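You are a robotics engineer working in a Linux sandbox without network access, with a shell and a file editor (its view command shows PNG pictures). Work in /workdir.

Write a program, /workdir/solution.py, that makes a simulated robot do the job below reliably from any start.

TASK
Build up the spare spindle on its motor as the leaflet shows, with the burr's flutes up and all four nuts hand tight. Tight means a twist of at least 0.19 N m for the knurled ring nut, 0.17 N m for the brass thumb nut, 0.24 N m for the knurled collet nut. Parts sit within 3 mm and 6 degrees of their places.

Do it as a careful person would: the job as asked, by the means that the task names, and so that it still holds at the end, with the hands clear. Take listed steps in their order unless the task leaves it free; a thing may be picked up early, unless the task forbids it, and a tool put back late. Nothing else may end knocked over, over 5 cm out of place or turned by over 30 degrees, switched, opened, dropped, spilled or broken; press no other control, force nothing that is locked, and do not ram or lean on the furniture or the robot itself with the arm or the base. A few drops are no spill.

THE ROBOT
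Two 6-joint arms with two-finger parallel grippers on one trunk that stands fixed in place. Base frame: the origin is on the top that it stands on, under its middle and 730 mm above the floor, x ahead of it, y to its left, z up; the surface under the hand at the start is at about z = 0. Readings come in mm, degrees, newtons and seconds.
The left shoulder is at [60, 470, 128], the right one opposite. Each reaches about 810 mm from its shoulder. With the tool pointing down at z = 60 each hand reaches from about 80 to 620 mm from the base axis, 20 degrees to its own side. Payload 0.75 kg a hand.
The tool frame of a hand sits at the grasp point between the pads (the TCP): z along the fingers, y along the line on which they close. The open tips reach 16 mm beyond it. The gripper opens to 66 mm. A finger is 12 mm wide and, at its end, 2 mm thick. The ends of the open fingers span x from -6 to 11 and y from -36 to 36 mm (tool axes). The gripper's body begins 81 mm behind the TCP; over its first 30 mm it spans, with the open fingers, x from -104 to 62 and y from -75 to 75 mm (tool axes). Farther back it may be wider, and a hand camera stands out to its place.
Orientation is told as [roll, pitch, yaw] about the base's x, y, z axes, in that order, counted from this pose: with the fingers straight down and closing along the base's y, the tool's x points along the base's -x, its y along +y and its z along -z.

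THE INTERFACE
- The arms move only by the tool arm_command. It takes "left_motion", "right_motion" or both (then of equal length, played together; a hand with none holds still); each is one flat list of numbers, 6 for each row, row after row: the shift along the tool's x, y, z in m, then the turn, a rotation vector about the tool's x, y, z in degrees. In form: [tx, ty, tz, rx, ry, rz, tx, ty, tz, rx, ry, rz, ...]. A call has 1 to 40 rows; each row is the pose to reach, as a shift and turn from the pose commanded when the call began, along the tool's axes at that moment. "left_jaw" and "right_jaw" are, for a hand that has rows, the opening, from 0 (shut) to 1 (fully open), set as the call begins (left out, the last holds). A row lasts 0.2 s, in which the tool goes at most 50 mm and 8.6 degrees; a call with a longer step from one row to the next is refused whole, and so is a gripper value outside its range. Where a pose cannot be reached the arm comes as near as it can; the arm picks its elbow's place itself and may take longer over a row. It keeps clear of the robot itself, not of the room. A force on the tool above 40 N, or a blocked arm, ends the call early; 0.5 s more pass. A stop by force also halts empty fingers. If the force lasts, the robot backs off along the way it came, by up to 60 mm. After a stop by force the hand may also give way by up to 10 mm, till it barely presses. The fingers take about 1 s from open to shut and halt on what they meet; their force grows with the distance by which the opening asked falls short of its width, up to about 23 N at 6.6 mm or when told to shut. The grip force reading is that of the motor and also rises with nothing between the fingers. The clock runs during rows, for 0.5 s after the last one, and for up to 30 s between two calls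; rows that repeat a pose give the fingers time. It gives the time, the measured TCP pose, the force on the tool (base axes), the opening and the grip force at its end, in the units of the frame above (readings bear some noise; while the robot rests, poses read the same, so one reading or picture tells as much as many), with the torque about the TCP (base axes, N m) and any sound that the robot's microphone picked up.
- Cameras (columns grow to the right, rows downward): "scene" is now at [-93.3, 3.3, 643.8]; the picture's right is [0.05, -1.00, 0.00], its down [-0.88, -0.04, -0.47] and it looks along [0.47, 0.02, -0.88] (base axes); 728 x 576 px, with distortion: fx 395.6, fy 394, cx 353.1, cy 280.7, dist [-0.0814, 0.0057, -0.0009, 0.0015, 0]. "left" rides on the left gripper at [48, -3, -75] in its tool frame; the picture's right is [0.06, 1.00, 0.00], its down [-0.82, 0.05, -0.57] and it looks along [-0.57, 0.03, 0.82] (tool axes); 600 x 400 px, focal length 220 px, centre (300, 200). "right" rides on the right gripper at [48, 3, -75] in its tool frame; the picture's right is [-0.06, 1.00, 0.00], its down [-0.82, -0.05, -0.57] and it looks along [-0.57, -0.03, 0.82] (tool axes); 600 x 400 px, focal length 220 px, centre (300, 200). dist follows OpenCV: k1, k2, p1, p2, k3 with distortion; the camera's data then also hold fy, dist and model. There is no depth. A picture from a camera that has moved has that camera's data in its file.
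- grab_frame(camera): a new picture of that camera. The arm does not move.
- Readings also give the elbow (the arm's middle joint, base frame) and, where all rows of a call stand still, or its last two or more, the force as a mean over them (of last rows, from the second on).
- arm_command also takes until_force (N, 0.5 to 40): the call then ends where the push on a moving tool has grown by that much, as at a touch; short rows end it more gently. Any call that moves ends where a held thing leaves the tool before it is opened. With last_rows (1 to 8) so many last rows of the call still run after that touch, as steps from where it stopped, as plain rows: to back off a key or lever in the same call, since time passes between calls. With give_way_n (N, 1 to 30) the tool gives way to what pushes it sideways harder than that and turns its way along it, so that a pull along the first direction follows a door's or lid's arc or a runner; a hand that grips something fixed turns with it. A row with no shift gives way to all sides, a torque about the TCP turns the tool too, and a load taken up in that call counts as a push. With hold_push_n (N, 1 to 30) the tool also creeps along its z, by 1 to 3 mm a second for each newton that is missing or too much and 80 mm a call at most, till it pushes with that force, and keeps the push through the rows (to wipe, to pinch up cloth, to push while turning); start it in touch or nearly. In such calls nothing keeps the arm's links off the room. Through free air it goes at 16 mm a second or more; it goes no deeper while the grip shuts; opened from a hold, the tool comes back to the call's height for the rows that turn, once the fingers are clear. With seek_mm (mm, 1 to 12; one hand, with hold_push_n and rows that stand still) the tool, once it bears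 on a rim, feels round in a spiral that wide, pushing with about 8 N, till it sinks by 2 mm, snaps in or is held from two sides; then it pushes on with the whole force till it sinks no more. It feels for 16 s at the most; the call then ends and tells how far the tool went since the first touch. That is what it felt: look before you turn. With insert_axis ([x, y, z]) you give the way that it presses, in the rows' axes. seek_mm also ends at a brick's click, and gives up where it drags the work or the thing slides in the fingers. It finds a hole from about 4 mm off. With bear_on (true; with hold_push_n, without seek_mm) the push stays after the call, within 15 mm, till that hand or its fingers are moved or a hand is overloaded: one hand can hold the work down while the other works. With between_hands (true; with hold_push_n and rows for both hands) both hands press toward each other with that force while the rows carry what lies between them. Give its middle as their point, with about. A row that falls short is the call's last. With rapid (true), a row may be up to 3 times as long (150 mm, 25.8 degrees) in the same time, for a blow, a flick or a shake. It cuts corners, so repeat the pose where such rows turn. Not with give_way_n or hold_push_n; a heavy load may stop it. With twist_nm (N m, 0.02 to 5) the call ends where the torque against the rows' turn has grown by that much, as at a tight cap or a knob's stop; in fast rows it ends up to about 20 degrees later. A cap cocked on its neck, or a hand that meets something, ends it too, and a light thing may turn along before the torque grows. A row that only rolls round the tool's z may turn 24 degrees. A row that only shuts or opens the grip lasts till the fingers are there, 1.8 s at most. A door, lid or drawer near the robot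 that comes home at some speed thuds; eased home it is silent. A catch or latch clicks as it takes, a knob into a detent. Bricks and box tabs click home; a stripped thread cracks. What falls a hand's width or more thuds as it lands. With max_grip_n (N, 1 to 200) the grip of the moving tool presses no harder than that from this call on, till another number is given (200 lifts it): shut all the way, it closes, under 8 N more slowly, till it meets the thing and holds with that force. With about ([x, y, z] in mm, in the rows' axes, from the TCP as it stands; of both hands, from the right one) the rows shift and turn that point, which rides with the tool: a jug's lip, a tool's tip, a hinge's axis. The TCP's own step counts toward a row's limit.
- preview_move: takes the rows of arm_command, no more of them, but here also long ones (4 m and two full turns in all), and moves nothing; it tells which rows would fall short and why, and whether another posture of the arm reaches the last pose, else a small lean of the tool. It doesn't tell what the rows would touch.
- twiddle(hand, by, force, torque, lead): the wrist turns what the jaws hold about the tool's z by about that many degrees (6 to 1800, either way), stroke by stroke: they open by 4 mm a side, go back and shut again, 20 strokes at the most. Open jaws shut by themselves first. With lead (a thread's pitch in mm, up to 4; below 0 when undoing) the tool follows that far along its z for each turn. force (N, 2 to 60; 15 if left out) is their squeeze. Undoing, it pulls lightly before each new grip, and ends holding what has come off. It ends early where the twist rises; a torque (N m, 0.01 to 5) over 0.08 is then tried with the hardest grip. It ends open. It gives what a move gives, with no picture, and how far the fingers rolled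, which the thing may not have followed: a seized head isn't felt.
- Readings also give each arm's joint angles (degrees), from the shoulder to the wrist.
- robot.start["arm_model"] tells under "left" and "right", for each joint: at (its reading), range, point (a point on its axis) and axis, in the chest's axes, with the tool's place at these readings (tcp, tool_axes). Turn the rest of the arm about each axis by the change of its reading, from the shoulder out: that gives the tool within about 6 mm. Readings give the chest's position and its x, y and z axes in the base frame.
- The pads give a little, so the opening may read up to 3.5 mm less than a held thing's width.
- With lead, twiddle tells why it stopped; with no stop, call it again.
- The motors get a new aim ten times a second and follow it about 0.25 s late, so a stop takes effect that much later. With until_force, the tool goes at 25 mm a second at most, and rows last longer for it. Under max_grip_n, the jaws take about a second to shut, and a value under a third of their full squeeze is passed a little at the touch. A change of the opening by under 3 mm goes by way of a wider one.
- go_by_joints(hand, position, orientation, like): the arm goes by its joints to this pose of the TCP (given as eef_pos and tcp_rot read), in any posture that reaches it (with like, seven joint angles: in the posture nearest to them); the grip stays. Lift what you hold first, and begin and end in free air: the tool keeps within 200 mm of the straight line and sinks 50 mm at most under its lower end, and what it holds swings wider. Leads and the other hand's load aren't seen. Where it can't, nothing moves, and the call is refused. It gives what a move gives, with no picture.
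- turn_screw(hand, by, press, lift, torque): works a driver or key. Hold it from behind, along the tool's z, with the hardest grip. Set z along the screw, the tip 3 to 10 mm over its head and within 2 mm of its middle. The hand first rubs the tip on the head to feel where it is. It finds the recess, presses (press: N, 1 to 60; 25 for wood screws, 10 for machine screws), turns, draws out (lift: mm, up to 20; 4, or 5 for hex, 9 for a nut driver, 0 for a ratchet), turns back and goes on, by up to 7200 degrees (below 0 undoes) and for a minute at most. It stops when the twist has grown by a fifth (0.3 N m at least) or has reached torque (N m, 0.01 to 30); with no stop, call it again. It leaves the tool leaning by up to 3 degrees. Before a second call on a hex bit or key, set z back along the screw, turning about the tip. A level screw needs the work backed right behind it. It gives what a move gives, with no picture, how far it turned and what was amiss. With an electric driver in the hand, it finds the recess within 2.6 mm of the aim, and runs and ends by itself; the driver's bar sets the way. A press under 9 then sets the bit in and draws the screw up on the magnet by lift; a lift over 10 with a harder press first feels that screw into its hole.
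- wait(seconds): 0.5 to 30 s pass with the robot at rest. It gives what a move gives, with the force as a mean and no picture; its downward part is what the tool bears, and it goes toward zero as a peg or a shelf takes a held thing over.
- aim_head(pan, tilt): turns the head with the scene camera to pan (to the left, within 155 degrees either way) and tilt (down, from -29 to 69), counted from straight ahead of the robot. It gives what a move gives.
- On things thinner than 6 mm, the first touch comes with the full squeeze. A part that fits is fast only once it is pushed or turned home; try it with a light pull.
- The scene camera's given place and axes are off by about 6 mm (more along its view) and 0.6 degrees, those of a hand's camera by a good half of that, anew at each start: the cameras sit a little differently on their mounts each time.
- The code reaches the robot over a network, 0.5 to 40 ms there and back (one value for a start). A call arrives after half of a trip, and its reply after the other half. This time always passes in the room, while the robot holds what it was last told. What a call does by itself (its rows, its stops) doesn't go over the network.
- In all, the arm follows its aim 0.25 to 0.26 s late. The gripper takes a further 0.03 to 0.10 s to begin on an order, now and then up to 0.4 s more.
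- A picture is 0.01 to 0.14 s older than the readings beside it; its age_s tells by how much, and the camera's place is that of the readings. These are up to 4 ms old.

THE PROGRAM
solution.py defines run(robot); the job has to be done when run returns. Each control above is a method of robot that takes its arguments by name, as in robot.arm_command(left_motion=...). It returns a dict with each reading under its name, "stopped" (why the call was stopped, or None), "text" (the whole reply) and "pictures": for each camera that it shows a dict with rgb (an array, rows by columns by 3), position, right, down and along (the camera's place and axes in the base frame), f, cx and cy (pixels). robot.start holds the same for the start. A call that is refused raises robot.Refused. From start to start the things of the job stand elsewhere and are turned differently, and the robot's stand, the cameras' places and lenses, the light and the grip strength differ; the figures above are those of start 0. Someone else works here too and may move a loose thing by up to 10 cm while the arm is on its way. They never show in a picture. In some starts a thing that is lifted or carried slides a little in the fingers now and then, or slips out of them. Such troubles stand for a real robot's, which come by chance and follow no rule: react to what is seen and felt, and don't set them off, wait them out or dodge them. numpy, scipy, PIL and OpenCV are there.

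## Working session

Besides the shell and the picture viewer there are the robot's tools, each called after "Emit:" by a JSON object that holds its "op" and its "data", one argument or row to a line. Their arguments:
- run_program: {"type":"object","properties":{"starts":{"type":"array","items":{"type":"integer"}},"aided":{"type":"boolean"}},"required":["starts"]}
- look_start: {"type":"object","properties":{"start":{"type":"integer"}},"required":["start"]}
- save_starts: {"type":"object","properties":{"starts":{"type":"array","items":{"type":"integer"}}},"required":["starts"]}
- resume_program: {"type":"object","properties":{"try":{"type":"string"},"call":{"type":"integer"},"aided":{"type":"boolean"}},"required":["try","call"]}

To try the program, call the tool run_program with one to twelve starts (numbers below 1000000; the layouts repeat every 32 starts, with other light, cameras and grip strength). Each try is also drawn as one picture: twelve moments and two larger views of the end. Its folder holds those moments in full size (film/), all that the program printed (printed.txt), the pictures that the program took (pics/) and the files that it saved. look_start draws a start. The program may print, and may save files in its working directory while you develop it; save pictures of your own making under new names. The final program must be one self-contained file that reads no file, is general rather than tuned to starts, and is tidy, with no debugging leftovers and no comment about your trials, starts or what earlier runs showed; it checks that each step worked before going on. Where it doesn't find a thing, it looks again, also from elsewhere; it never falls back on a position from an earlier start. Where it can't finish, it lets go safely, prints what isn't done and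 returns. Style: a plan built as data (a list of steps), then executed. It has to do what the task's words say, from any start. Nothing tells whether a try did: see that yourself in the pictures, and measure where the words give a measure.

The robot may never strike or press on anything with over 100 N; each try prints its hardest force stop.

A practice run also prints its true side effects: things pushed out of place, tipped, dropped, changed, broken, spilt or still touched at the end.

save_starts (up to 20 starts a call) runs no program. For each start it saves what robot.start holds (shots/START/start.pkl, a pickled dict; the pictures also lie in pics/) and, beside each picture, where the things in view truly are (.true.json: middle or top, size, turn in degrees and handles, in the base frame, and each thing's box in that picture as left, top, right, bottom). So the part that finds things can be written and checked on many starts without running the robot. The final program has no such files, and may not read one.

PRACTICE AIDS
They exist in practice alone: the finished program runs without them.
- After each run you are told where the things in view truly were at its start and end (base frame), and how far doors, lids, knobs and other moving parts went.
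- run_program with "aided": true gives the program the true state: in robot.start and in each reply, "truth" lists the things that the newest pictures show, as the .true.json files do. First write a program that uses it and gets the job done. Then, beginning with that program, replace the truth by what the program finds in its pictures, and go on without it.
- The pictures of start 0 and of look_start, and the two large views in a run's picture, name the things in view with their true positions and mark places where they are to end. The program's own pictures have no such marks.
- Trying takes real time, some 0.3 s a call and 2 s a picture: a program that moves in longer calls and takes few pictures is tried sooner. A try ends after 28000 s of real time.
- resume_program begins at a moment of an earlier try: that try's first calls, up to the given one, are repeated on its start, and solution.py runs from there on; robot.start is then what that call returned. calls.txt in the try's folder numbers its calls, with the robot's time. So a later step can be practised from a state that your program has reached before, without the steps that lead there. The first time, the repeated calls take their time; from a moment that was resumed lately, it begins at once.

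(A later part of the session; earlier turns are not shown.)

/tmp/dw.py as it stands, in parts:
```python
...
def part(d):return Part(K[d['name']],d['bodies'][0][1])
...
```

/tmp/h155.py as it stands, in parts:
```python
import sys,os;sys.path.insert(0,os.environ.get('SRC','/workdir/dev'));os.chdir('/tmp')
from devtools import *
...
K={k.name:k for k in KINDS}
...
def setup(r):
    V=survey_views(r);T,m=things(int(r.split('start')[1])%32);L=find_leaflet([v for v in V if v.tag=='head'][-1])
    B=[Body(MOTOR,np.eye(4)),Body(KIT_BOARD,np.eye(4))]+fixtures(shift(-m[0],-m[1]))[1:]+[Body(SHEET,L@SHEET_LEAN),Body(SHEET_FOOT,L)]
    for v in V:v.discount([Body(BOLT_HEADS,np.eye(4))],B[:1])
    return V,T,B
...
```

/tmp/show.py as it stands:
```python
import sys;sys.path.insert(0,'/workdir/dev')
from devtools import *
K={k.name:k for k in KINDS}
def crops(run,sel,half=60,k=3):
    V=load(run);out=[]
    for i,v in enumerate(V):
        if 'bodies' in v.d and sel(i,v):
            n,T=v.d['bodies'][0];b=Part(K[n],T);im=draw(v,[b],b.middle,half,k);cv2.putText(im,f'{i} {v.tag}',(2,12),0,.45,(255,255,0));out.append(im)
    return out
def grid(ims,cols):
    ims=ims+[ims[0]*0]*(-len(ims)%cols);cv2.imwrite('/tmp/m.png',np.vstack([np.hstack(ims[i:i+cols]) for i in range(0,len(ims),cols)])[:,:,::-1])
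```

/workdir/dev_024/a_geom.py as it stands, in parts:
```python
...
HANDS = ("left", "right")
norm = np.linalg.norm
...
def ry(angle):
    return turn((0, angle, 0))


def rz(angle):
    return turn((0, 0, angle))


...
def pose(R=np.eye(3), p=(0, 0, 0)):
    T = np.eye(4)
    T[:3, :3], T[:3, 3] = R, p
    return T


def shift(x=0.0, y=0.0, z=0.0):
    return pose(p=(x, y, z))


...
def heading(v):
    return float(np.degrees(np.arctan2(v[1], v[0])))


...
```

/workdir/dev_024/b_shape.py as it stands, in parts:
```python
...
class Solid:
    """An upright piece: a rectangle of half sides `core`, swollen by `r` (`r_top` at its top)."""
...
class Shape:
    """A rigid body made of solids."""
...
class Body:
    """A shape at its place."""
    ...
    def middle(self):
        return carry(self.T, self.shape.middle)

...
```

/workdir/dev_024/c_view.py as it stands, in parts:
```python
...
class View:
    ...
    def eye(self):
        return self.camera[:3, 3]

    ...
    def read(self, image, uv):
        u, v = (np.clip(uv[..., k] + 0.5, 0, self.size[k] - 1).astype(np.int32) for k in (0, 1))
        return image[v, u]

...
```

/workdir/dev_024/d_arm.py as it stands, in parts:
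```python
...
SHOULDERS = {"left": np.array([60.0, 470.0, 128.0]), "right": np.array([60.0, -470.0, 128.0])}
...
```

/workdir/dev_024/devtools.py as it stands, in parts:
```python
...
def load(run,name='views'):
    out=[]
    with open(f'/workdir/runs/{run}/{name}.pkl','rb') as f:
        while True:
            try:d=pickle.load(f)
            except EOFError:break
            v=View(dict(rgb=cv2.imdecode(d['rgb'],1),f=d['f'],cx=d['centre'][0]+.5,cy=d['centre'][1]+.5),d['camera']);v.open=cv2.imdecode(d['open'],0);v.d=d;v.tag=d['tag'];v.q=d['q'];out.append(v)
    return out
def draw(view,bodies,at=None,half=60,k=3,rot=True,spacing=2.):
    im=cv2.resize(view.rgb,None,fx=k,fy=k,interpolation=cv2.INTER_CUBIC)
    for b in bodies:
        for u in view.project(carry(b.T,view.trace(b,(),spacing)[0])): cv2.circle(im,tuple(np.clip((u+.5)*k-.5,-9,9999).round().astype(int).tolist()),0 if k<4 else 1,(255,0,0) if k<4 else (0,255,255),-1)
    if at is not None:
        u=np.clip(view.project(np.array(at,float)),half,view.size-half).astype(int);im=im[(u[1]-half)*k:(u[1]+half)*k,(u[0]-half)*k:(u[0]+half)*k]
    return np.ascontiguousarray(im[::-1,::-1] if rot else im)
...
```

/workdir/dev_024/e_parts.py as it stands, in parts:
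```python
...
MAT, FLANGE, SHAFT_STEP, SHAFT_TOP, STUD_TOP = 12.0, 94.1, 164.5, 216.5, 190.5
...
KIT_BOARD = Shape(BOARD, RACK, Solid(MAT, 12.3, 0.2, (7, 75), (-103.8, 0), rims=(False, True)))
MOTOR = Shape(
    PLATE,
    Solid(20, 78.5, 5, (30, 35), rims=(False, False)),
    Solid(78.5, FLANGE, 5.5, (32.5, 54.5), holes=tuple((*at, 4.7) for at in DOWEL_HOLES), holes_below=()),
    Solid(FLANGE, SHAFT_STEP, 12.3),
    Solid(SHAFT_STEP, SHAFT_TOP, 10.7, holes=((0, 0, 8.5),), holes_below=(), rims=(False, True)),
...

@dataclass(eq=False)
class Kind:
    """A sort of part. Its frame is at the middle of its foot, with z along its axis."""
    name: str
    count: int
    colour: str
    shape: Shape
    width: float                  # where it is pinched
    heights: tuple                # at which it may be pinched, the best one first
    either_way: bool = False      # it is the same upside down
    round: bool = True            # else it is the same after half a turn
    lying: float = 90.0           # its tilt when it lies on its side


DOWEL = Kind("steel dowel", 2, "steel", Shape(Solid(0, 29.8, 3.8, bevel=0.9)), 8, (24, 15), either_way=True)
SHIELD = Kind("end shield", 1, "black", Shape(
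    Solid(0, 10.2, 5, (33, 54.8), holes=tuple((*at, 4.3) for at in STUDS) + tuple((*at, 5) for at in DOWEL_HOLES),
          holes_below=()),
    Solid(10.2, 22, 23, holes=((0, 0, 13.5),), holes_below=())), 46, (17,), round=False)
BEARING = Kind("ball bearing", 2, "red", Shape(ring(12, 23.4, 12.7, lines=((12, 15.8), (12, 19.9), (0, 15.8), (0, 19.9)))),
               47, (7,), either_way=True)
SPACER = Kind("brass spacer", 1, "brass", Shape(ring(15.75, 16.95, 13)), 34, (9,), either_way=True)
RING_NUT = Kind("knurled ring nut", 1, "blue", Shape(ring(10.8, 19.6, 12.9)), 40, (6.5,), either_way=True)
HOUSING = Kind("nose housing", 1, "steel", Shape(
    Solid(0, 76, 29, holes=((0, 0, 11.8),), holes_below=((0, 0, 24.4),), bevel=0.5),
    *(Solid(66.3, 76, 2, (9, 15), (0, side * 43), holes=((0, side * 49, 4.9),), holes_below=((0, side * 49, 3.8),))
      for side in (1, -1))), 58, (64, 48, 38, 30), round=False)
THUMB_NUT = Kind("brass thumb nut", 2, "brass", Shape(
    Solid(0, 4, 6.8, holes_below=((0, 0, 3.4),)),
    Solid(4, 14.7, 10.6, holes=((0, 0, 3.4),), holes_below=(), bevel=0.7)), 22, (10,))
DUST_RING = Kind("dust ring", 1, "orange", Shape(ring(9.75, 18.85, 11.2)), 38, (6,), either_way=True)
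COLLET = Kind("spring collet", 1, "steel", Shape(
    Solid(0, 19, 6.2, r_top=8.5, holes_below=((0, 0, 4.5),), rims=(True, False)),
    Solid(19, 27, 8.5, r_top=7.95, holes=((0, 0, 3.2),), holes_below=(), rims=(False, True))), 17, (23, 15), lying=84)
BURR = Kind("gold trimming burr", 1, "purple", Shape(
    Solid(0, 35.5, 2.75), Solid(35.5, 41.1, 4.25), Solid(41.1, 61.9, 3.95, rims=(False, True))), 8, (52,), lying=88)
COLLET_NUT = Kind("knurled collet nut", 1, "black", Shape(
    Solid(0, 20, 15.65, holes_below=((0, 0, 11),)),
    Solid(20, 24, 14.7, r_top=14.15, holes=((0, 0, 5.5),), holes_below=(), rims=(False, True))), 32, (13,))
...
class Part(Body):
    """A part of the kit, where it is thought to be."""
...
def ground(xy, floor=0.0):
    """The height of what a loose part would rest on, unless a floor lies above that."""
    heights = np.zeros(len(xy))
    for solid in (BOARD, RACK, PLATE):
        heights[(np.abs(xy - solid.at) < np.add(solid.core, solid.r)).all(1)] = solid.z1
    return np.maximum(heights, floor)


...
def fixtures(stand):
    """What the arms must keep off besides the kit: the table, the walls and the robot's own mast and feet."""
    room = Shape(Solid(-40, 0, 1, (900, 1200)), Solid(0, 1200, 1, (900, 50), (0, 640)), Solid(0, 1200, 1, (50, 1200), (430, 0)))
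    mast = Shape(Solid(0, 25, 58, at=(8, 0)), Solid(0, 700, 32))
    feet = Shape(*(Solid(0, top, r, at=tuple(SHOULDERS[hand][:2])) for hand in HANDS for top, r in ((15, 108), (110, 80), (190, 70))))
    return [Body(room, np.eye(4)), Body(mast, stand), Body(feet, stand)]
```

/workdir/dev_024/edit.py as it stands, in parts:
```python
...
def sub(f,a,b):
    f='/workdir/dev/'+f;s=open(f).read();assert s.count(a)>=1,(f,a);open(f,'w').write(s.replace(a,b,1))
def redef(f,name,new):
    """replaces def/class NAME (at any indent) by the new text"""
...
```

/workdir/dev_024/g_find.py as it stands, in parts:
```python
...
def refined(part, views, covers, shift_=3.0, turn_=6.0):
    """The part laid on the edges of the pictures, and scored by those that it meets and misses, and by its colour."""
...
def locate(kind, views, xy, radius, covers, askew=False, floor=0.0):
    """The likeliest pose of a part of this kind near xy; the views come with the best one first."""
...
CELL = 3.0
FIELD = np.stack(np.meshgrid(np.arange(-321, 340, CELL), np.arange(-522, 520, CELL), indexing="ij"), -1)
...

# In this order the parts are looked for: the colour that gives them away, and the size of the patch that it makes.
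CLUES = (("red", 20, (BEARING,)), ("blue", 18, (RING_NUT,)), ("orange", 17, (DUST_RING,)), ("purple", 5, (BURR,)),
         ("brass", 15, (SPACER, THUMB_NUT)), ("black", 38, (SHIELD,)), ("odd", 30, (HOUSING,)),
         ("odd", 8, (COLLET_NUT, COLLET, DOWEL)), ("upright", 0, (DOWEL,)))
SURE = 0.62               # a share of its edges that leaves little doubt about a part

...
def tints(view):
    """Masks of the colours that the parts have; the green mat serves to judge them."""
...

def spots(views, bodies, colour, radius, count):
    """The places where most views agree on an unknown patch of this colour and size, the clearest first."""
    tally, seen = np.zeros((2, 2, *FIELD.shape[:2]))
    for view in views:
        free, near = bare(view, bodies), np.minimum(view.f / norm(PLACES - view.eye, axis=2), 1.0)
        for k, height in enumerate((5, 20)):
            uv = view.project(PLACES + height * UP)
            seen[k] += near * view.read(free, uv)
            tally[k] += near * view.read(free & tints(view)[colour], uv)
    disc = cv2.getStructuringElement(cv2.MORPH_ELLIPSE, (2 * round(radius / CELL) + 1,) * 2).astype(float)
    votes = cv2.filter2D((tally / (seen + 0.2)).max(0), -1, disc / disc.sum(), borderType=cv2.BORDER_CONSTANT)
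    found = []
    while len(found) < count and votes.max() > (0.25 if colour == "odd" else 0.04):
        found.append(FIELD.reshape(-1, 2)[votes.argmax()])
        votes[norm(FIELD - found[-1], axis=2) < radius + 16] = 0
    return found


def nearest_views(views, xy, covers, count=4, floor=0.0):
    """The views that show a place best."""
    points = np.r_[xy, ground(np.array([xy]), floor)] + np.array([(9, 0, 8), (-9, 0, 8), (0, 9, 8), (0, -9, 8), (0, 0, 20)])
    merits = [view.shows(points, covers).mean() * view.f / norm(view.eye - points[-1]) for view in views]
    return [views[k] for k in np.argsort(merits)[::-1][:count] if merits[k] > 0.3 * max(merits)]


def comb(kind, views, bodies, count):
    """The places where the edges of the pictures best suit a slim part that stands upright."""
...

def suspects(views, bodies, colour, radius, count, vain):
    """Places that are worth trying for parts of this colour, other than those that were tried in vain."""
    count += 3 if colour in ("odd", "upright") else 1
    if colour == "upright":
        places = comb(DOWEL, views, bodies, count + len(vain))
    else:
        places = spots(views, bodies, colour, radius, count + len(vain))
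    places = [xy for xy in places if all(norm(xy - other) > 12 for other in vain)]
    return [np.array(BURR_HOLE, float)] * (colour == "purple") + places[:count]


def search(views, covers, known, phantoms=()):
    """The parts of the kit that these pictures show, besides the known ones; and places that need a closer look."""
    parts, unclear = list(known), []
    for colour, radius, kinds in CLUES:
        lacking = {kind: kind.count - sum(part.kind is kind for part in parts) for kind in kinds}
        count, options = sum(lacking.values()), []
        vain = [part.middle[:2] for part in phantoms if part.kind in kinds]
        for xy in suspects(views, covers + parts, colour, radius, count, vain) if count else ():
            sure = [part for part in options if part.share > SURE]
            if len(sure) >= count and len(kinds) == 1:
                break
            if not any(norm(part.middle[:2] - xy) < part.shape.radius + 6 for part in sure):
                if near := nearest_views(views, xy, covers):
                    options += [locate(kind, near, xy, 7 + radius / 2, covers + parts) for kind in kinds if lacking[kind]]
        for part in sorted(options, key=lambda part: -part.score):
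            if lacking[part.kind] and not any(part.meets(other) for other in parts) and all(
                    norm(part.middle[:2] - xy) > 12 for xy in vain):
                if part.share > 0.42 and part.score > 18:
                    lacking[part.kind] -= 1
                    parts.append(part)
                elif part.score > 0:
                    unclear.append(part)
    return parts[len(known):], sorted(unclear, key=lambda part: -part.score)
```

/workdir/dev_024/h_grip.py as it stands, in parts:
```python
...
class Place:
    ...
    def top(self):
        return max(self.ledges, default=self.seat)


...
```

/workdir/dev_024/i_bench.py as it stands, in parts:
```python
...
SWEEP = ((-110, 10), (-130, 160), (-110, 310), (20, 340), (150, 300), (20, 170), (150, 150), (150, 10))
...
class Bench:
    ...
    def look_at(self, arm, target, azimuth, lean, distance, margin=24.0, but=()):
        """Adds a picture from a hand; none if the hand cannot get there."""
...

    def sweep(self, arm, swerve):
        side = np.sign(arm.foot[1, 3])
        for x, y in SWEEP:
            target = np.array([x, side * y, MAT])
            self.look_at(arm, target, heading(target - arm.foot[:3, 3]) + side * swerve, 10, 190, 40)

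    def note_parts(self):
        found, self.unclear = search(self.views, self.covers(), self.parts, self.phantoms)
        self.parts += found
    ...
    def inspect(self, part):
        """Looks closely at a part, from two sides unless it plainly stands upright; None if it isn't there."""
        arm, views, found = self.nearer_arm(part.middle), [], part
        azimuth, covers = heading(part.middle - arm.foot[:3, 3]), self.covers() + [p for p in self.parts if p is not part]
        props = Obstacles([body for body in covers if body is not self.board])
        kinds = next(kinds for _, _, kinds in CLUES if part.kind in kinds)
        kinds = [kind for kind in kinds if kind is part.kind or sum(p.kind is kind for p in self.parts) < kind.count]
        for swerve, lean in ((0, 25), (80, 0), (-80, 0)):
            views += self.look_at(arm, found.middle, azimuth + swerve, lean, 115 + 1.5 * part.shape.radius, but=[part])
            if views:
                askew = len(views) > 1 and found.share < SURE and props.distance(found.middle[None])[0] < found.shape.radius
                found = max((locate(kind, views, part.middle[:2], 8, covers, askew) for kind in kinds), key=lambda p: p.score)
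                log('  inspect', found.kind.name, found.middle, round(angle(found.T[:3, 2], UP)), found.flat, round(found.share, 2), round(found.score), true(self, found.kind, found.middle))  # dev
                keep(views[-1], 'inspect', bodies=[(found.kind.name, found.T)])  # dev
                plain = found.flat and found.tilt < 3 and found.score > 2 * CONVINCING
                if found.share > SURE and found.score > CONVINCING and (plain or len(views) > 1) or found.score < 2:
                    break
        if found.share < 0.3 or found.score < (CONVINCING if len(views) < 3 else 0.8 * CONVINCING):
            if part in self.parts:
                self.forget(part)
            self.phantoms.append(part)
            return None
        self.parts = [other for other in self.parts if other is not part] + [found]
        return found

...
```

View /tmp/m.png

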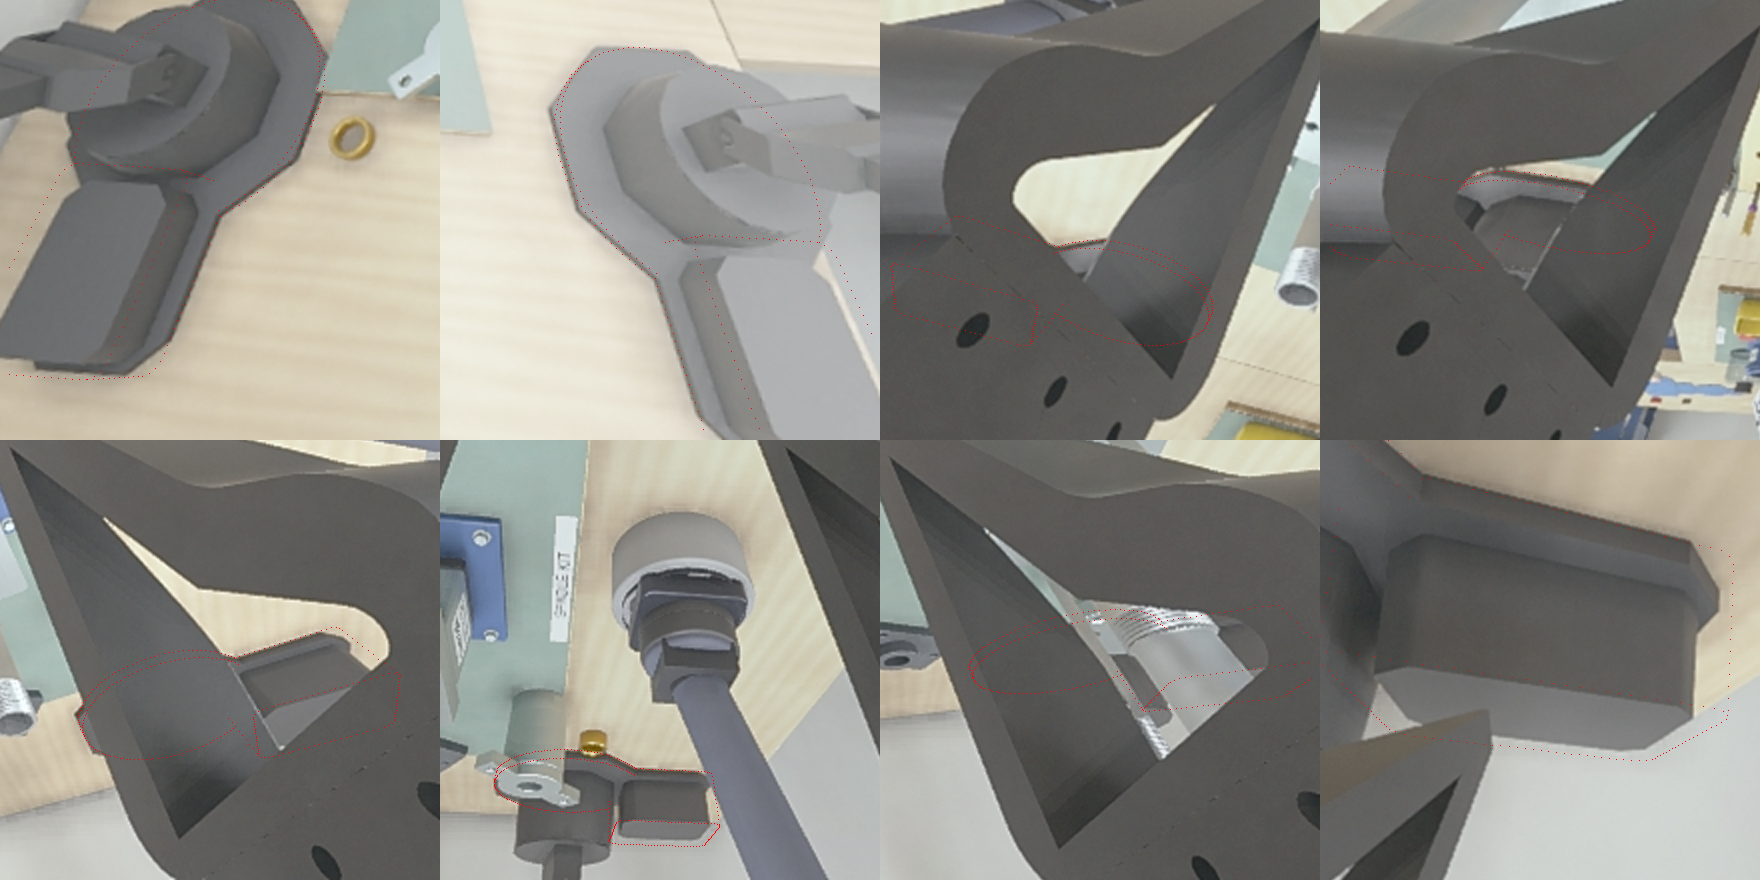

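```bash
cd /workdir; cat dev/edit.py; grep -n "CLUES\|suspects(\|spots(" dev/[a-k]_*.py dev/findtest*.py; python - <<'E'
import sys;sys.path.insert(0,'/workdir/dev')
def sub(f,a,b):
    p='/workdir/dev/'+f+'.py';s=open(p).read();assert s.count(a)==1,(f,a,s.count(a));open(p,'w').write(s.replace(a,b))
sub('e_parts','''    feet = Shape(*(Solid(0, top, r, at=tuple(SHOULDERS[hand][:2])) for hand in HANDS for top, r in ((15, 108), (110, 80), (190, 70))))
''','''    foot = ((15, 108, (0, 0), 0), (110, 80, (0, 0), 0), (190, 70, (0, 0), 0), (58, 12, (55, 40), 130))
    feet = Shape(*(Solid(0, top, r, core, (x - back, y)) for x, y, _ in SHOULDERS.values() for top, r, core, back in foot))
''')
sub('g_find','''# In this order the parts are looked for: the colour that gives them away, and the size of the patch that it makes.
CLUES = (("red", 20, (BEARING,)), ("blue", 18, (RING_NUT,)), ("orange", 17, (DUST_RING,)), ("purple", 5, (BURR,)),
         ("brass", 15, (SPACER, THUMB_NUT)), ("black", 38, (SHIELD,)), ("odd", 30, (HOUSING,)),
         ("odd", 8, (COLLET_NUT, COLLET, DOWEL)), ("upright", 0, (DOWEL,)))
''','''
@dataclass
class Clue:
    """What gives parts of some kinds away: a patch of a colour and size, at one of some heights above the ground."""
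    kinds: tuple
    colour: str
    radius: float
    heights: tuple = (5, 20)


# In this order the parts are looked for.
CLUES = (Clue((BEARING,), "red", 20), Clue((RING_NUT,), "blue", 18), Clue((DUST_RING,), "orange", 17),
         Clue((BURR,), "purple", 5), Clue((SPACER, THUMB_NUT), "brass", 15), Clue((SHIELD,), "black", 38),
         Clue((HOUSING,), "odd", 30, (5, 20, 48, 76)), Clue((COLLET_NUT, COLLET, DOWEL), "odd", 8),
         Clue((DOWEL,), "upright", 0))
''')
sub('g_find','''def spots(views, bodies, colour, radius, count):
    """The places where most views agree on an unknown patch of this colour and size, the clearest first."""
    tally, seen = np.zeros((2, 2, *FIELD.shape[:2]))
''','''def spots(views, bodies, clue, count):
    """The places where most views agree on an unknown patch that suits the clue, the clearest first."""
    tally, seen = np.zeros((2, len(clue.heights), *FIELD.shape[:2]))
''')
sub('g_find','enumerate((5, 20)):','enumerate(clue.heights):')
sub('g_find','free & tints(view)[colour], uv)','free & tints(view)[clue.colour], uv)')
sub('g_find','(2 * round(radius / CELL) + 1,) * 2)','(2 * round(clue.radius / CELL) + 1,) * 2)')
sub('g_find','(0.25 if colour == "odd" else 0.04)','(0.25 if clue.colour == "odd" else 0.04)')
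sub('g_find','axis=2) < radius + 16] = 0','axis=2) < clue.radius + 16] = 0')
sub('g_find','''def suspects(views, bodies, colour, radius, count, vain):
    """Places that are worth trying for parts of this colour, other than those that were tried in vain."""
    count += 3 if colour in ("odd", "upright") else 1
    if colour == "upright":
        places = comb(DOWEL, views, bodies, count + len(vain))
    else:
        places = spots(views, bodies, colour, radius, count + len(vain))
''','''def suspects(views, bodies, clue, count, vain):
    """Places that are worth trying by this clue, other than those that were tried in vain."""
    count += 3 if clue.colour in ("odd", "upright") else 1
    if clue.colour == "upright":
        places = comb(*clue.kinds, views, bodies, count + len(vain))
    else:
        places = spots(views, bodies, clue, count + len(vain))
''')
sub('g_find','* (colour == "purple") + places','* (BURR in clue.kinds) + places')
sub('g_find','''    for colour, radius, kinds in CLUES:
        lacking = {kind: kind.count - sum(part.kind is kind for part in parts) for kind in kinds}
        count, options = sum(lacking.values()), []
        vain = [part.middle[:2] for part in phantoms if part.kind in kinds]
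        for xy in suspects(views, covers + parts, colour, radius, count, vain) if count else ():
            sure = [part for part in options if part.share > SURE]
            if len(sure) >= count and len(kinds) == 1:
                break
            if not any(norm(part.middle[:2] - xy) < part.shape.radius + 6 for part in sure):
                if near := nearest_views(views, xy, covers):
                    options += [locate(kind, near, xy, 7 + radius / 2, covers + parts) for kind in kinds if lacking[kind]]
''','''    for clue in CLUES:
        lacking = {kind: kind.count - sum(part.kind is kind for part in parts) for kind in clue.kinds}
        count, options, radius = sum(lacking.values()), [], 7 + clue.radius / 2
        vain = [part.middle[:2] for part in phantoms if part.kind in lacking]
        for xy in suspects(views, covers + parts, clue, count, vain) if count else ():
            sure = [part for part in options if part.share > SURE]
            if len(sure) >= count and len(lacking) == 1:
                break
            if not any(norm(part.middle[:2] - xy) < part.shape.radius + 6 for part in sure):
                if near := nearest_views(views, xy, covers):
                    options += [locate(kind, near, xy, radius, covers + parts) for kind in lacking if lacking[kind]]
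''')
sub('i_bench','next(kinds for _, _, kinds in CLUES if part.kind in kinds)','next(clue.kinds for clue in CLUES if part.kind in clue.kinds)')
E
cat > /tmp/hspots.py <<'E'
import sys,glob;sys.path.insert(0,'/tmp')
from h155 import *
import g_find
for r in sorted(glob.glob('/workdir/runs/02[0134]_start*'))+sorted(glob.glob('/workdir/runs/018_start*')):
    r=r.split('/')[-1]
    try:V,T,B=setup(r)
    except Exception as e:print(r,'skip');continue
    H=[t for t in T if 'housing' in t['name']][0]
    known=[]
    for t in T:
        if t['name'] in K and K[t['name']] in (SHIELD,BEARING,RING_NUT,DUST_RING,SPACER,THUMB_NUT):
            k=K[t['name']];known.append(Part(k,shift(*t['p'])@pose(rz(t['yaw']))@shift(*-k.shape.middle)))
    out=[]
    for hs in ((5,20),(5,20,48,76),(20,76),(76,)):
        S=spots(V,B+known,Clue((HOUSING,),'odd',30,hs),6);d=[np.abs(s-H['p'][:2]).max() for s in S]
        i=next((i for i,x in enumerate(d) if x<24),None);out.append(f'{i}:{d[i]:.0f}' if i is not None else f'--{min(d,default=999):.0f}')
    print(r,H['tilt'],*out,flush=True);g_find.tints.cache_clear()
E
export OPENBLAS_NUM_THREADS=1; timeout 560 python /tmp/hspots.py
```

```text
import re
def sub(f,a,b):
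    f='/workdir/dev/'+f;s=open(f).read();assert s.count(a)>=1,(f,a);open(f,'w').write(s.replace(a,b,1))
def redef(f,name,new):
    """replaces def/class NAME (at any indent) by the new text"""
    f='/workdir/dev/'+f;L=open(f).read().split('\n')
    i=[k for k,l in enumerate(L) if re.match(r'\s*(def|class) '+name+r'\b',l)];assert len(i)==1,(name,i);i=i[0]
    ind=len(L[i])-len(L[i].lstrip());j=i+1
    while j<len(L) and (not L[j].strip() or len(L[j])-len(L[j].lstrip())>ind):j+=1
    while not L[j-1].strip():j-=1
    if not new:
        while L[i-1].lstrip().startswith('@'):i-=1
        while not L[i-1].strip():i-=1
    open(f,'w').write('\n'.join(L[:i]+(new.strip('\n').split('\n') if new else [])+L[j:]))
dev/g_find.py:148:CLUES = (("red", 20, (BEARING,)), ("blue", 18, (RING_NUT,)), ("orange", 17, (DUST_RING,)), ("purple", 5, (BURR,)),
dev/g_find.py:183:def spots(views, bodies, colour, radius, count):
dev/g_find.py:227:def suspects(views, bodies, colour, radius, count, vain):
dev/g_find.py:233:        places = spots(views, bodies, colour, radius, count + len(vain))
dev/g_find.py:241:    for colour, radius, kinds in CLUES:
dev/g_find.py:245:        for xy in suspects(views, covers + parts, colour, radius, count, vain) if count else ():
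dev/h_grip.py:150:def free_spots(kind, arms, bodies, count):
dev/h_grip.py:172:    spots_ = free_spots(kind, arms, bodies, 4) + [xy for arm in arms for xy in free_spots(kind, [arm], bodies, 1)]
dev/h_grip.py:180:        for xy in free_spots(kind, [arm], bodies, 3):
dev/i_bench.py:239:        kinds = next(kinds for _, _, kinds in CLUES if part.kind in kinds)
020_start101 0 3:21 2:18 2:18 0:18
020_start107 20 4:13 0:16 0:10 0:10
020_start108 0 0:23 0:20 0:20 0:14
020_start113 0 4:13 0:18 1:18 0:1
020_start117 0 0:16 0:6 0:3 0:1
020_start120 0 --31 0:3 0:1 0:2
020_start122 0 0:2 0:2 0:1 0:2
020_start16 0 0:13 0:11 0:2 0:2
020_start20 90 0:18 0:18 0:18 0:12
020_start23 90 0:14 0:17 0:17 2:10
020_start28 90 0:17 0:17 0:17 0:11
020_start8 0 1:5 0:6 0:3 0:1
021_start122 0 0:2 0:2 0:2 0:2
021_start28 90 0:17 0:17 0:17 0:11
021_start35 0 1:18 0:0 0:0 0:0
021_start38 0 0:23 0:20 0:3 0:1
021_start39 0 0:17 0:2 0:5 0:11
021_start47 0 0:16 0:4 0:4 0:4
021_start54 0 4:22 0:12 0:11 0:2
021_start57 0 0:23 0:15 0:12 0:18
021_start63 0 1:4 0:10 0:13 0:1
021_start8 0 1:5 0:6 0:1 0:1
023_start100 90 0:13 0:17 0:17 0:14
023_start105 0 0:15 0:10 0:2 0:1
023_start33 0 3:17 0:1 0:1 0:1
023_start45 82 0:12 0:13 0:12 0:9
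023_start46 90 1:21 0:9 0:9 0:6
023_start51 0 0:20 0:2 0:14 0:5
023_start62 0 0:16 0:2 0:2 0:2
023_start74 0 0:5 0:20 0:17 0:17
023_start96 0 0:6 0:1 0:1 0:1
023_start98 0 0:10 0:1 0:12 0:1
024_start100 90 0:13 0:13 0:14 0:14
024_start137 0 0:15 0:9 0:3 0:1
024_start140 0 1:22 0:8 0:14 0:2
024_start144 0 1:8 0:13 0:10 0:2
024_start146 0 5:15 0:17 0:17 0:17
024_start148 90 0:9 0:18 0:9 0:9
024_start151 90 0:11 0:4 0:14 1:7
024_start152 0 --31 0:1 0:1 0:1
024_start155 0 0:15 0:3 0:3 0:3
024_start157 90 0:18 0:18 0:18 2:19
018_start0 0 0:9 0:1 0:1 0:1
018_start14 90 1:18 0:9 0:12 0:6
018_start16 0 0:13 0:10 0:4 0:2
018_start2 0 0:12 0:4 0:3 0:1
018_start20 90 0:18 0:18 0:18 0:9
018_start23 90 0:14 0:17 0:17 2:10
018_start27 0 0:6 0:3 0:3 0:1
018_start28 90 0:20 0:20 0:17 0:11
018_start29 90 0:18 0:15 0:18 0:10
018_start4 90 0:14 0:14 0:14 0:14
018_start8 0 1:5 0:6 0:1 0:1
018_start9 0 0:18 0:10 0:9 0:1
```

```bash
cd /workdir; python - <<'E'
import sys;sys.path.insert(0,'/workdir/dev')
from edit import *
sub('g_find.py','"odd", 30, (5, 20, 48, 76))','"odd", 30, (20, 76))')
redef('i_bench.py','sweep','''
    def sweep(self, arm, swerve):
        """Looks over an arm's side from close by; from higher up while the housing, the tallest part, is missing."""
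        side, distance = np.sign(arm.foot[1, 3]), 190 if any(part.kind is HOUSING for part in self.parts) else 235
        for x, y in SWEEP:
            target = np.array([x, side * y, MAT])
            self.look_at(arm, target, heading(target - arm.foot[:3, 3]) + side * swerve, 10, distance, 40)
''')
E
for s in 146 152; do echo "--- $s"; /tmp/L 024 $s | awk '/^== steel/{n++} n==2' | awk '/^== end/{exit} {print}' | cut -c1-150 | head -34; done
```

```text
--- 146
== steel dowel (139.8, 60)
 inspect steel dowel [ -88.11 -174.84 26.94] 0 True 0.86 31 TRUE [ -88. -174. 27.] tilt 0 yaw -169.0
 inspect steel dowel [ -87.68 -173.47 26.89] 0 True 0.7 42 TRUE [ -88. -174. 27.] tilt 0 yaw -169.0
 grip steel dowel left 1.7 lean 20 [10.21 0. 32.75] to [-28 -28] 1 [-81. 46. 56. -3. 56. 10.] [-81. 26. 78. 22. 72. -86.]
 close 0.97 [-0.34 -0.33 0.02 -0.02 0.09 -0. ] 0.78 TRUE [ -88. -174. 27.] tilt 0 yaw -169.0
 at [-0.43 0.26 -0.6 -0.06 -0.16 -0.01] [-0.5, 2.3, 1.9]
 shut 6.6 [ 0.99 0.05 0.65 0. 0.25 -0.1 ]
 fits ([-0.5, 0.1, -0.3, 0.1, -0.8, -0.0], 0.68) ([-1.0, 0.2, 0.3, 0.2, -0.1, -0.0], 0.7) 0.87
 held foot [-26.85 -25.85 111.77] mid [-27.09 -25.86 126.67] 0.9 TRUE [-27. -26. 126.] tilt 0 yaw -78.0
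 down 1.0 [-1.34 -1.17] 106.1 [0.2, -1.0, 2.2] 0.4
 down 2.4 [-0.62 -0.06] 103.7 [-0.4, -2.0, 1.6] 0.4
 down 1.0 [ 0.11 -0.27] 102.7 [0.3, -0.1, 1.8] 0.6
 down 1.7 [0.67 0.13] 101.0 [0.6, -0.4, 2.1] 0.7
 down 2.4 [0.47 0.22] 98.6 [0.5, -0.8, 2.2] 0.7
 down 2.5 [0.27 0.52] 96.1 [0.6, 0.0, 2.2] 0.7
 down 2.8 [-0.02 0.4 ] 93.4 [0.2, -1.6, 3.4] 0.7
 down 2.4 [-0.31 0.24] 91.0 [0.1, -2.1, 2.2] 0.8
 down 2.6 [-0.31 0.07] 88.4 [0.3, -0.4, 2.4] 0.8
 down 2.2 [-0.21 0.17] 86.2 [-0.1, -1.7, 1.2] 0.8
 down 2.4 [-0.21 -0.05] 83.8 [-0.3, -0.5, 2.4] 0.8
 down 1.3 [-0.04 -0.52] 82.5 [-1.3, -1.4, 5.3] 0.9
 down 0.1 [-0.03 -0.67] 82.4 [-0.5, -2.8, 11.0] 1.2
 sits 0.66 0.75 [-28.54 -28.06 86.09] 1.5
 TRUE [-28. -28. 97.] tilt 0 yaw -79.0 (200.7, 93)
 TROUBLE the steel dowel does not sit right (200.7, 93)
 sits 0.93 0.93 [-28.02 -27.89 81.84] 0.4
 TRUE [-28. -28. 97.] tilt 0 yaw -79.0 (204.1, 95)
--- 152
== steel dowel (142.5, 65)
 inspect steel dowel [ 70.84 -358.48 6.2 ] 68 False 0.69 18 TRUE [ 73. -357. 4.] tilt 90 yaw 0.0
 inspect steel dowel [ 73.6 -357.78 3.38] 90 True 0.56 28 TRUE [ 73. -357. 4.] tilt 90 yaw 0.0
 inspect steel dowel [ 72.99 -358.08 3.58] 90 True 0.65 53 TRUE [ 73. -357. 4.] tilt 90 yaw 0.0
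 grip steel dowel right 7.3 lean 50 [20.39 -0. 34.63] to [-28 -28] 1 [ -1. 13. 130. 52. 54. 50.] [ 84. 20. 99. -61. 53. 98.]
 close 0.93 [0. 0.06 0.46 1.07 0.01 0. ] 0.71 TRUE [ 73. -357. 4.] tilt 90 yaw 0.0
 at [ 0.47 0.21 0.14 0.23 0.46 -0.05] [0.9, -1.1, 2.6]
 shut 6.6 [0.01 0.12 0.68 0.3 0.46 0.11]
 fits ([0.5, 0.1, 0.2, -0.3, 1.5, 0.4], 0.76) ([1.1, 0.1, 1.5, -0.2, -0.5, 0.2], 0.74) 0.88
 held foot [-30.39 -25.37 115.8 ] mid [-30.07 -25.59 130.7 ] 1.5 TRUE [-31. -26. 130.] tilt 1 yaw 119.0
 down 0.4 [1.19 0.47] 107.5 [0.1, 1.1, 2.2] 0.2
 down 3.2 [1.42 0.4 ] 104.3 [0.0, 1.1, 2.8] 0.2
 down 2.7 [1.28 0.19] 101.6 [0.1, 0.2, 1.9] 0.1
 down 2.6 [0.91 0.36] 99.0 [-0.3, 1.2, 1.6] 0.4
 down 3.0 [-0.36 0.75] 96.0 [-0.7, 1.6, 2.1] 0.6
 down 1.9 [-0.74 -0.17] 94.1 [-0.7, 1.1, 2.6] 0.7
 down 1.5 [-0.25 0.53] 92.6 [-0.8, 0.8, 3.5] 0.6
 down 0.5 [0.81 0.42] 92.1 [-0.8, 0.2, 4.7] 0.5
 down -0.1 [1.61 1.01] 92.2 [-1.3, -0.1, 7.5] 0.5
 down 5.6 [1.06 0.61] 86.5 [0.9, 1.3, 2.1] 0.4
 down 2.1 [1.14 0.24] 84.4 [0.4, 3.1, 2.2] 0.8
 down 2.5 [0.82 0.64] 81.9 [-0.9, 1.7, 5.5] 0.7
 down -0.0 [1.02 0.75] 82.0 [-0.2, -0.4, 5.4] 0.7
 sits 0.81 0.91 [-28.22 -28.01 85.48] 0.5
 TRUE [-28. -28. 97.] tilt 0 yaw 119.0 (199.5, 98)
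 TROUBLE the steel dowel does not sit right (199.5, 98)
 sits 1.07 1.07 [-28.02 -27.91 81.8 ] 0.5
 TRUE [-28. -28. 97.] tilt 0 yaw 119.0 (209.8, 101)
```

```bash
cd /workdir; /tmp/L 024 151 | awk '/^== steel/{n++} n==2' | awk '/^== end/{exit} {print}' | grep -v "^ down" | cut -c1-170 | head -40; /tmp/L 024 155 "== brass sp" "== ball" | tail -n +21 | cut -c1-150 | head -36
```

```text
== steel dowel (137.1, 58)
 inspect steel dowel [ 157.77 -116.12 11.27] 75 False 0.8 26 TRUE [ 161. -114. 4.] tilt 90 yaw 90.0
 inspect steel dowel [ 161.83 -114.57 7.76] 73 False 0.67 39 TRUE [ 161. -114. 4.] tilt 90 yaw 90.0
 grip steel dowel right 7.5 lean 40 [11.64 0. 30.69] to [-28 -28] 1 [ 54. 31. 92. -40. 38. -104.] [ 77. 14. 104. -42. 35. 68.]
 close 0.93 [ 0.35 -0.3 -0.54 -5.03 0.38 -0.03] 0.85 TRUE [ 161. -114. 4.] tilt 90 yaw 90.0
 at [ 0.75 -0.13 -0.06 0.04 0. 0.15] [-1.0, -2.7, 1.6]
 shut 0.0 [ 1.7 -1.89 -0.44 -0.06 0.09 0.14]
 TROUBLE the steel dowel is not between the fingers (167.6, 70)
 sits 0.17 0.34 [-28.8 -28.81 85.99] 2.0
 TRUE [28. 28. 97.] tilt 0 yaw 110.0 (182.4, 75)
 inspect steel dowel [ 161.97 -113.37 8.17] 72 False 0.84 30 TRUE [ 161. -112. 4.] tilt 90 yaw 90.0
 inspect steel dowel [ 162.4 -113.02 7.2 ] 74 False 0.74 43 TRUE [ 161. -112. 4.] tilt 90 yaw 90.0
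 grip steel dowel right 13.2 lean 40 [11.64 -0. 30.69] to [-28 -28] 1 [ 55. 32. 92. -42. 39. -101.] [ 77. 14. 104. -42. 35. 68.]
 close 0.94 [ 0.4 -0.04 -0.13 -4.36 0.08 0.01] 0.87 TRUE [ 161. -112. 4.] tilt 90 yaw 90.0
 at [-0.77 0.34 0.35 -0.23 -0.07 -0.06] [2.4, 2.6, -2.8]
 shut 0.0 [ 1.61 -0.26 -2. 0.11 0.25 0.02]
 TROUBLE the steel dowel is not between the fingers (238.7, 88)
 sits 0.16 0.34 [-28.1 -28.19 98.49] 1.0
 TRUE [28. 28. 97.] tilt 0 yaw 110.0 (253.6, 93)
 inspect steel dowel [ 159.53 -115.33 11.2 ] 71 False 0.77 27 TRUE [ 161. -113. 4.] tilt 90 yaw 93.0
 inspect steel dowel [ 162.29 -114.16 8.38] 71 False 0.72 46 TRUE [ 161. -113. 4.] tilt 90 yaw 93.0
 grip steel dowel right 12.7 lean 40 [-7.64 0. 24.69] to [-183. -204.] 1 [ 53. 32. 90. -35. 38. 69.] [81. 30. 98. -0. 91. 4.]
 close 0.94 [-0.08 0.15 -0.34 -3.01 0.3 -0.08] 0.62 TRUE [ 161. -113. 4.] tilt 90 yaw 93.0
 at [ 0.1 0.7 -0.39 0.08 -0.18 0.03] [0.3, -0.2, 1.0]
 shut 6.9 [ 0.1 0.7 -0.39 0.08 -0.18 0.03]
 fits ([-0.1, -0.5, -0.1, -0.0, 0.2, -0.1], 0.47) ([4.0, -0.2, 0.8, -0.2, -17.2, -0.4], 0.69) 1.0
 held foot [-179.84 -202.44 19.03] mid [-180.75 -206.87 33.22] 17.7 TRUE [-180. -208. 31.] tilt 160 yaw 115.0
 fits ([-0.1, 0.0, 0.1, -0.1, 0.0, -0.1], 0.66) ([-0.1, 0.0, 0.1, -0.1, 0.0, -0.1], 0.66) 0.98
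 held foot [-181.57 -202.45 18.58] mid [-181.66 -202.54 33.48] 0.5 TRUE [-181. -205. 31.] tilt 177 yaw 113.0
 inspect steel dowel [-183.27 -205.11 14.91] 0 True 0.96 31 TRUE [-184. -205. 15.] tilt 180 yaw 112.0
 inspect steel dowel [-183.13 -204.57 14.63] 0 True 0.85 55 TRUE [-184. -205. 15.] tilt 180 yaw 112.0
 grip steel dowel left 1.4 lean 20 [10.21 -0. 32.75] to [-28 -28] 1 [-86. 53. 43. 2. 63. -12.] [-74. 32. 66. 17. 83. -96.]
 close 0.86 [-0.24 -0.79 0.03 -0.05 0.03 -0.01] 0.89 TRUE [-184. -205. 15.] tilt 180 yaw 112.0
 at [ 0.37 -0.27 -0.04 0.3 0.36 0.06] [0.0, -2.5, -2.2]
 shut 6.6 [-0.93 -0.61 -0.19 0.31 0.06 0.07]
 fits ([-0.5, 0.4, -0.4, -0.4, -1.3, 0.5], 0.7) ([-0.4, 0.3, -1.8, -0.5, -0.5, 0.5], 0.68) 0.75
 held foot [-27.02 -29.07 110.78] mid [-27.24 -29.27 125.67] 1.1 TRUE [-27. -29. 126.] tilt 180 yaw -152.0
 sits 0.65 0.65 [-28.08 -27.99 82. ] 0.4
 TRUE [-28. -28. 97.] tilt 180 yaw -151.0 (384.1, 153)
 down 1.5 [ 0.72 -0.37] 163.9 [-0.1, -1.3, 1.9] 0.2
 down 1.5 [ 0.31 -0.5 ] 162.4 [-0.8, 0.3, 4.4] 0.2
 down 2.2 [-0.1 -0.19] 160.2 [-0.3, -0.7, 2.7] 0.2
 down 22.6 [ 0.32 -0.18] 137.6 [-0.3, 0.2, 2.9] 0.1
 down 3.1 [0.19 0.03] 134.5 [-0.6, -0.8, 1.9] 0.2
 down 2.7 [ 0.19 -0.03] 131.7 [-0.9, 1.6, 2.7] 0.1
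 down 2.6 [0.22 0.08] 129.1 [0.3, 2.1, 2.7] 0.1
 down 1.0 [ 0.33 -0.05] 128.2 [-1.6, 2.9, 7.4] 0.1
 down 0.1 [ 0.29 -0.05] 128.1 [-0.5, 4.4, 9.5] 0.1
 sits 0.1 0.97 [ 0.04 0.08 143.37] 0.3
 TRUE [ 0. 0. 136.] tilt 0 yaw -42.0 (571.7, 274)
 TROUBLE the brass spacer does not sit right (571.7, 274)
 sits 0.9 0.9 [ 0.28 0.05 127.88] 0.2
 TRUE [ 0. 0. 136.] tilt 0 yaw -42.0 (579.5, 276)
```

```bash
cd /workdir; export OPENBLAS_NUM_THREADS=1; cat > /tmp/d151.py <<'E'
import sys;sys.path.insert(0,'/tmp')
from show import *
V=load('024_start151');at=np.array([161,-114,4.])
S=[v for v in V if 'bodies' in v.d and v.tag in('inspect','close') and norm(v.d['bodies'][0][1][:3,3]-at)<30][:6]
B=[Body(MOTOR,np.eye(4)),Body(KIT_BOARD,np.eye(4))]
T=pose(ry(90),at)@shift(z=-15);top=[];bot=[];mid=[]
for v in S:
    top.append(draw(v,[Part(DOWEL,v.d['bodies'][0][1])],at,40,3));mid.append(draw(v,[],at,40,3));bot.append(draw(v,[Part(DOWEL,T)],at,40,3))
grid(top+mid+bot,6)
for vs in (S[:2],S[3:5]):
    p=refined(Part(DOWEL,T.copy()),vs,B);print(p.middle,p.tilt,p.share,p.score)
    p=locate(DOWEL,vs,at[:2],8,B);print(p.middle,p.tilt,p.share,p.score,p.flat)
E
timeout 200 python /tmp/d151.py
```

```text
[ 161.12 -113.21    4.02] 89.99503007895191 0.7866666913032532 44.146398244140386
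[ 161.3  -113.14    3.63] 89.984612096122 0.7432432174682617 40.15027587042915 True
[ 160.88 -111.83    4.08] 89.98594767068401 0.6228546500205994 29.61390276680288
[ 162.32 -113.04    7.25] 74.11010636366484 0.7011091113090515 40.20469742600609 False
```

View /tmp/m.png

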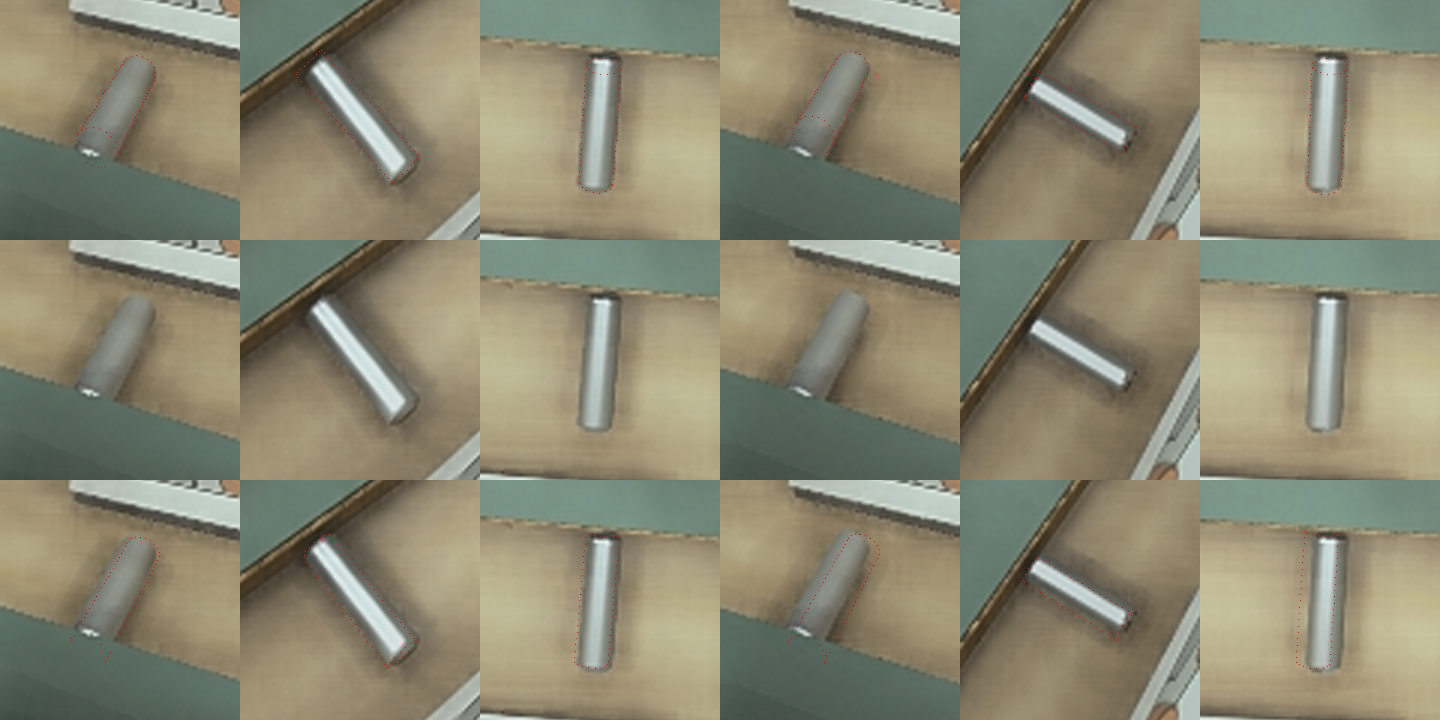

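```bash
cd /workdir; grep -n '.\{126,\}' dev/[a-k]_*.py | grep -v '# dev$'
```

```text
dev/b_shape.py:113:        xy = np.array(list(itertools.product(*(np.linspace(-h, h, max(3, round(2 * h / step) + 1)) for h in half)))) + self.at
dev/b_shape.py:209:        x, y, z = np.moveaxis(np.abs(into[:, :, :3] @ np.swapaxes(points, -1, -2) + into[:, :, 3:]) - sizes[:, :3, None], 1, 0)
dev/e_parts.py:110:    room = Shape(Solid(-40, 0, 1, (900, 1200)), Solid(0, 1200, 1, (900, 50), (0, 640)), Solid(0, 1200, 1, (50, 1200), (430, 0)))
dev/f_plan.py:138:    options = itertools.product((0, 20, -20, 40, -40, 70, -70, 100, -100), (0, 12, -12, 25, -25, 40, -40, 55), (0, 35, 80, 130))
dev/g_find.py:86:    inside, around = (view.outline(hull, grow) & view.open > 0 for grow in (0, 1 + round(4 * view.f / norm(view.eye - part.middle))))
dev/i_bench.py:120:                for view in self.look_at(arm, self.motor.T[:3, 3] + height * UP, heading(-arm.foot[:3, 3]) + swerve, lean, 210)]
dev/i_bench.py:143:        goal = viewpoint(arm, np.array(target, float), self.bodies(*but), azimuth, lean, distance, margin if arm.sights else 70)
dev/i_bench.py:232:        options = [part for part in options if part.share > 0.5 and part.score > CONVINCING and not any(map(part.meets, built))]
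dev/i_bench.py:246:                found = max((locate(kind, views, part.middle[:2], 8, covers, askew) for kind in kinds), key=lambda p: p.score)
dev/i_bench.py:263:        part = max(self.loose(kind), key=lambda part: part.middle[1] * np.sign(xy[1] + 0.5) + 1000 * (part.middle[2] > FLANGE))
dev/j_work.py:57:        spread = spread_about(spread_of(0.5 + x / 2, 0.3, 0.7 + z / 2, 0.8, 1.5 + pivot, 1), into) + spread_of(0, 0, 0, 0, 0, 4)
dev/j_work.py:137:                if grip := choose_grip(other, places, self.arms.values(), self.bodies(other), ALL_LEANS | WIDE_LEANS, shunned):
```

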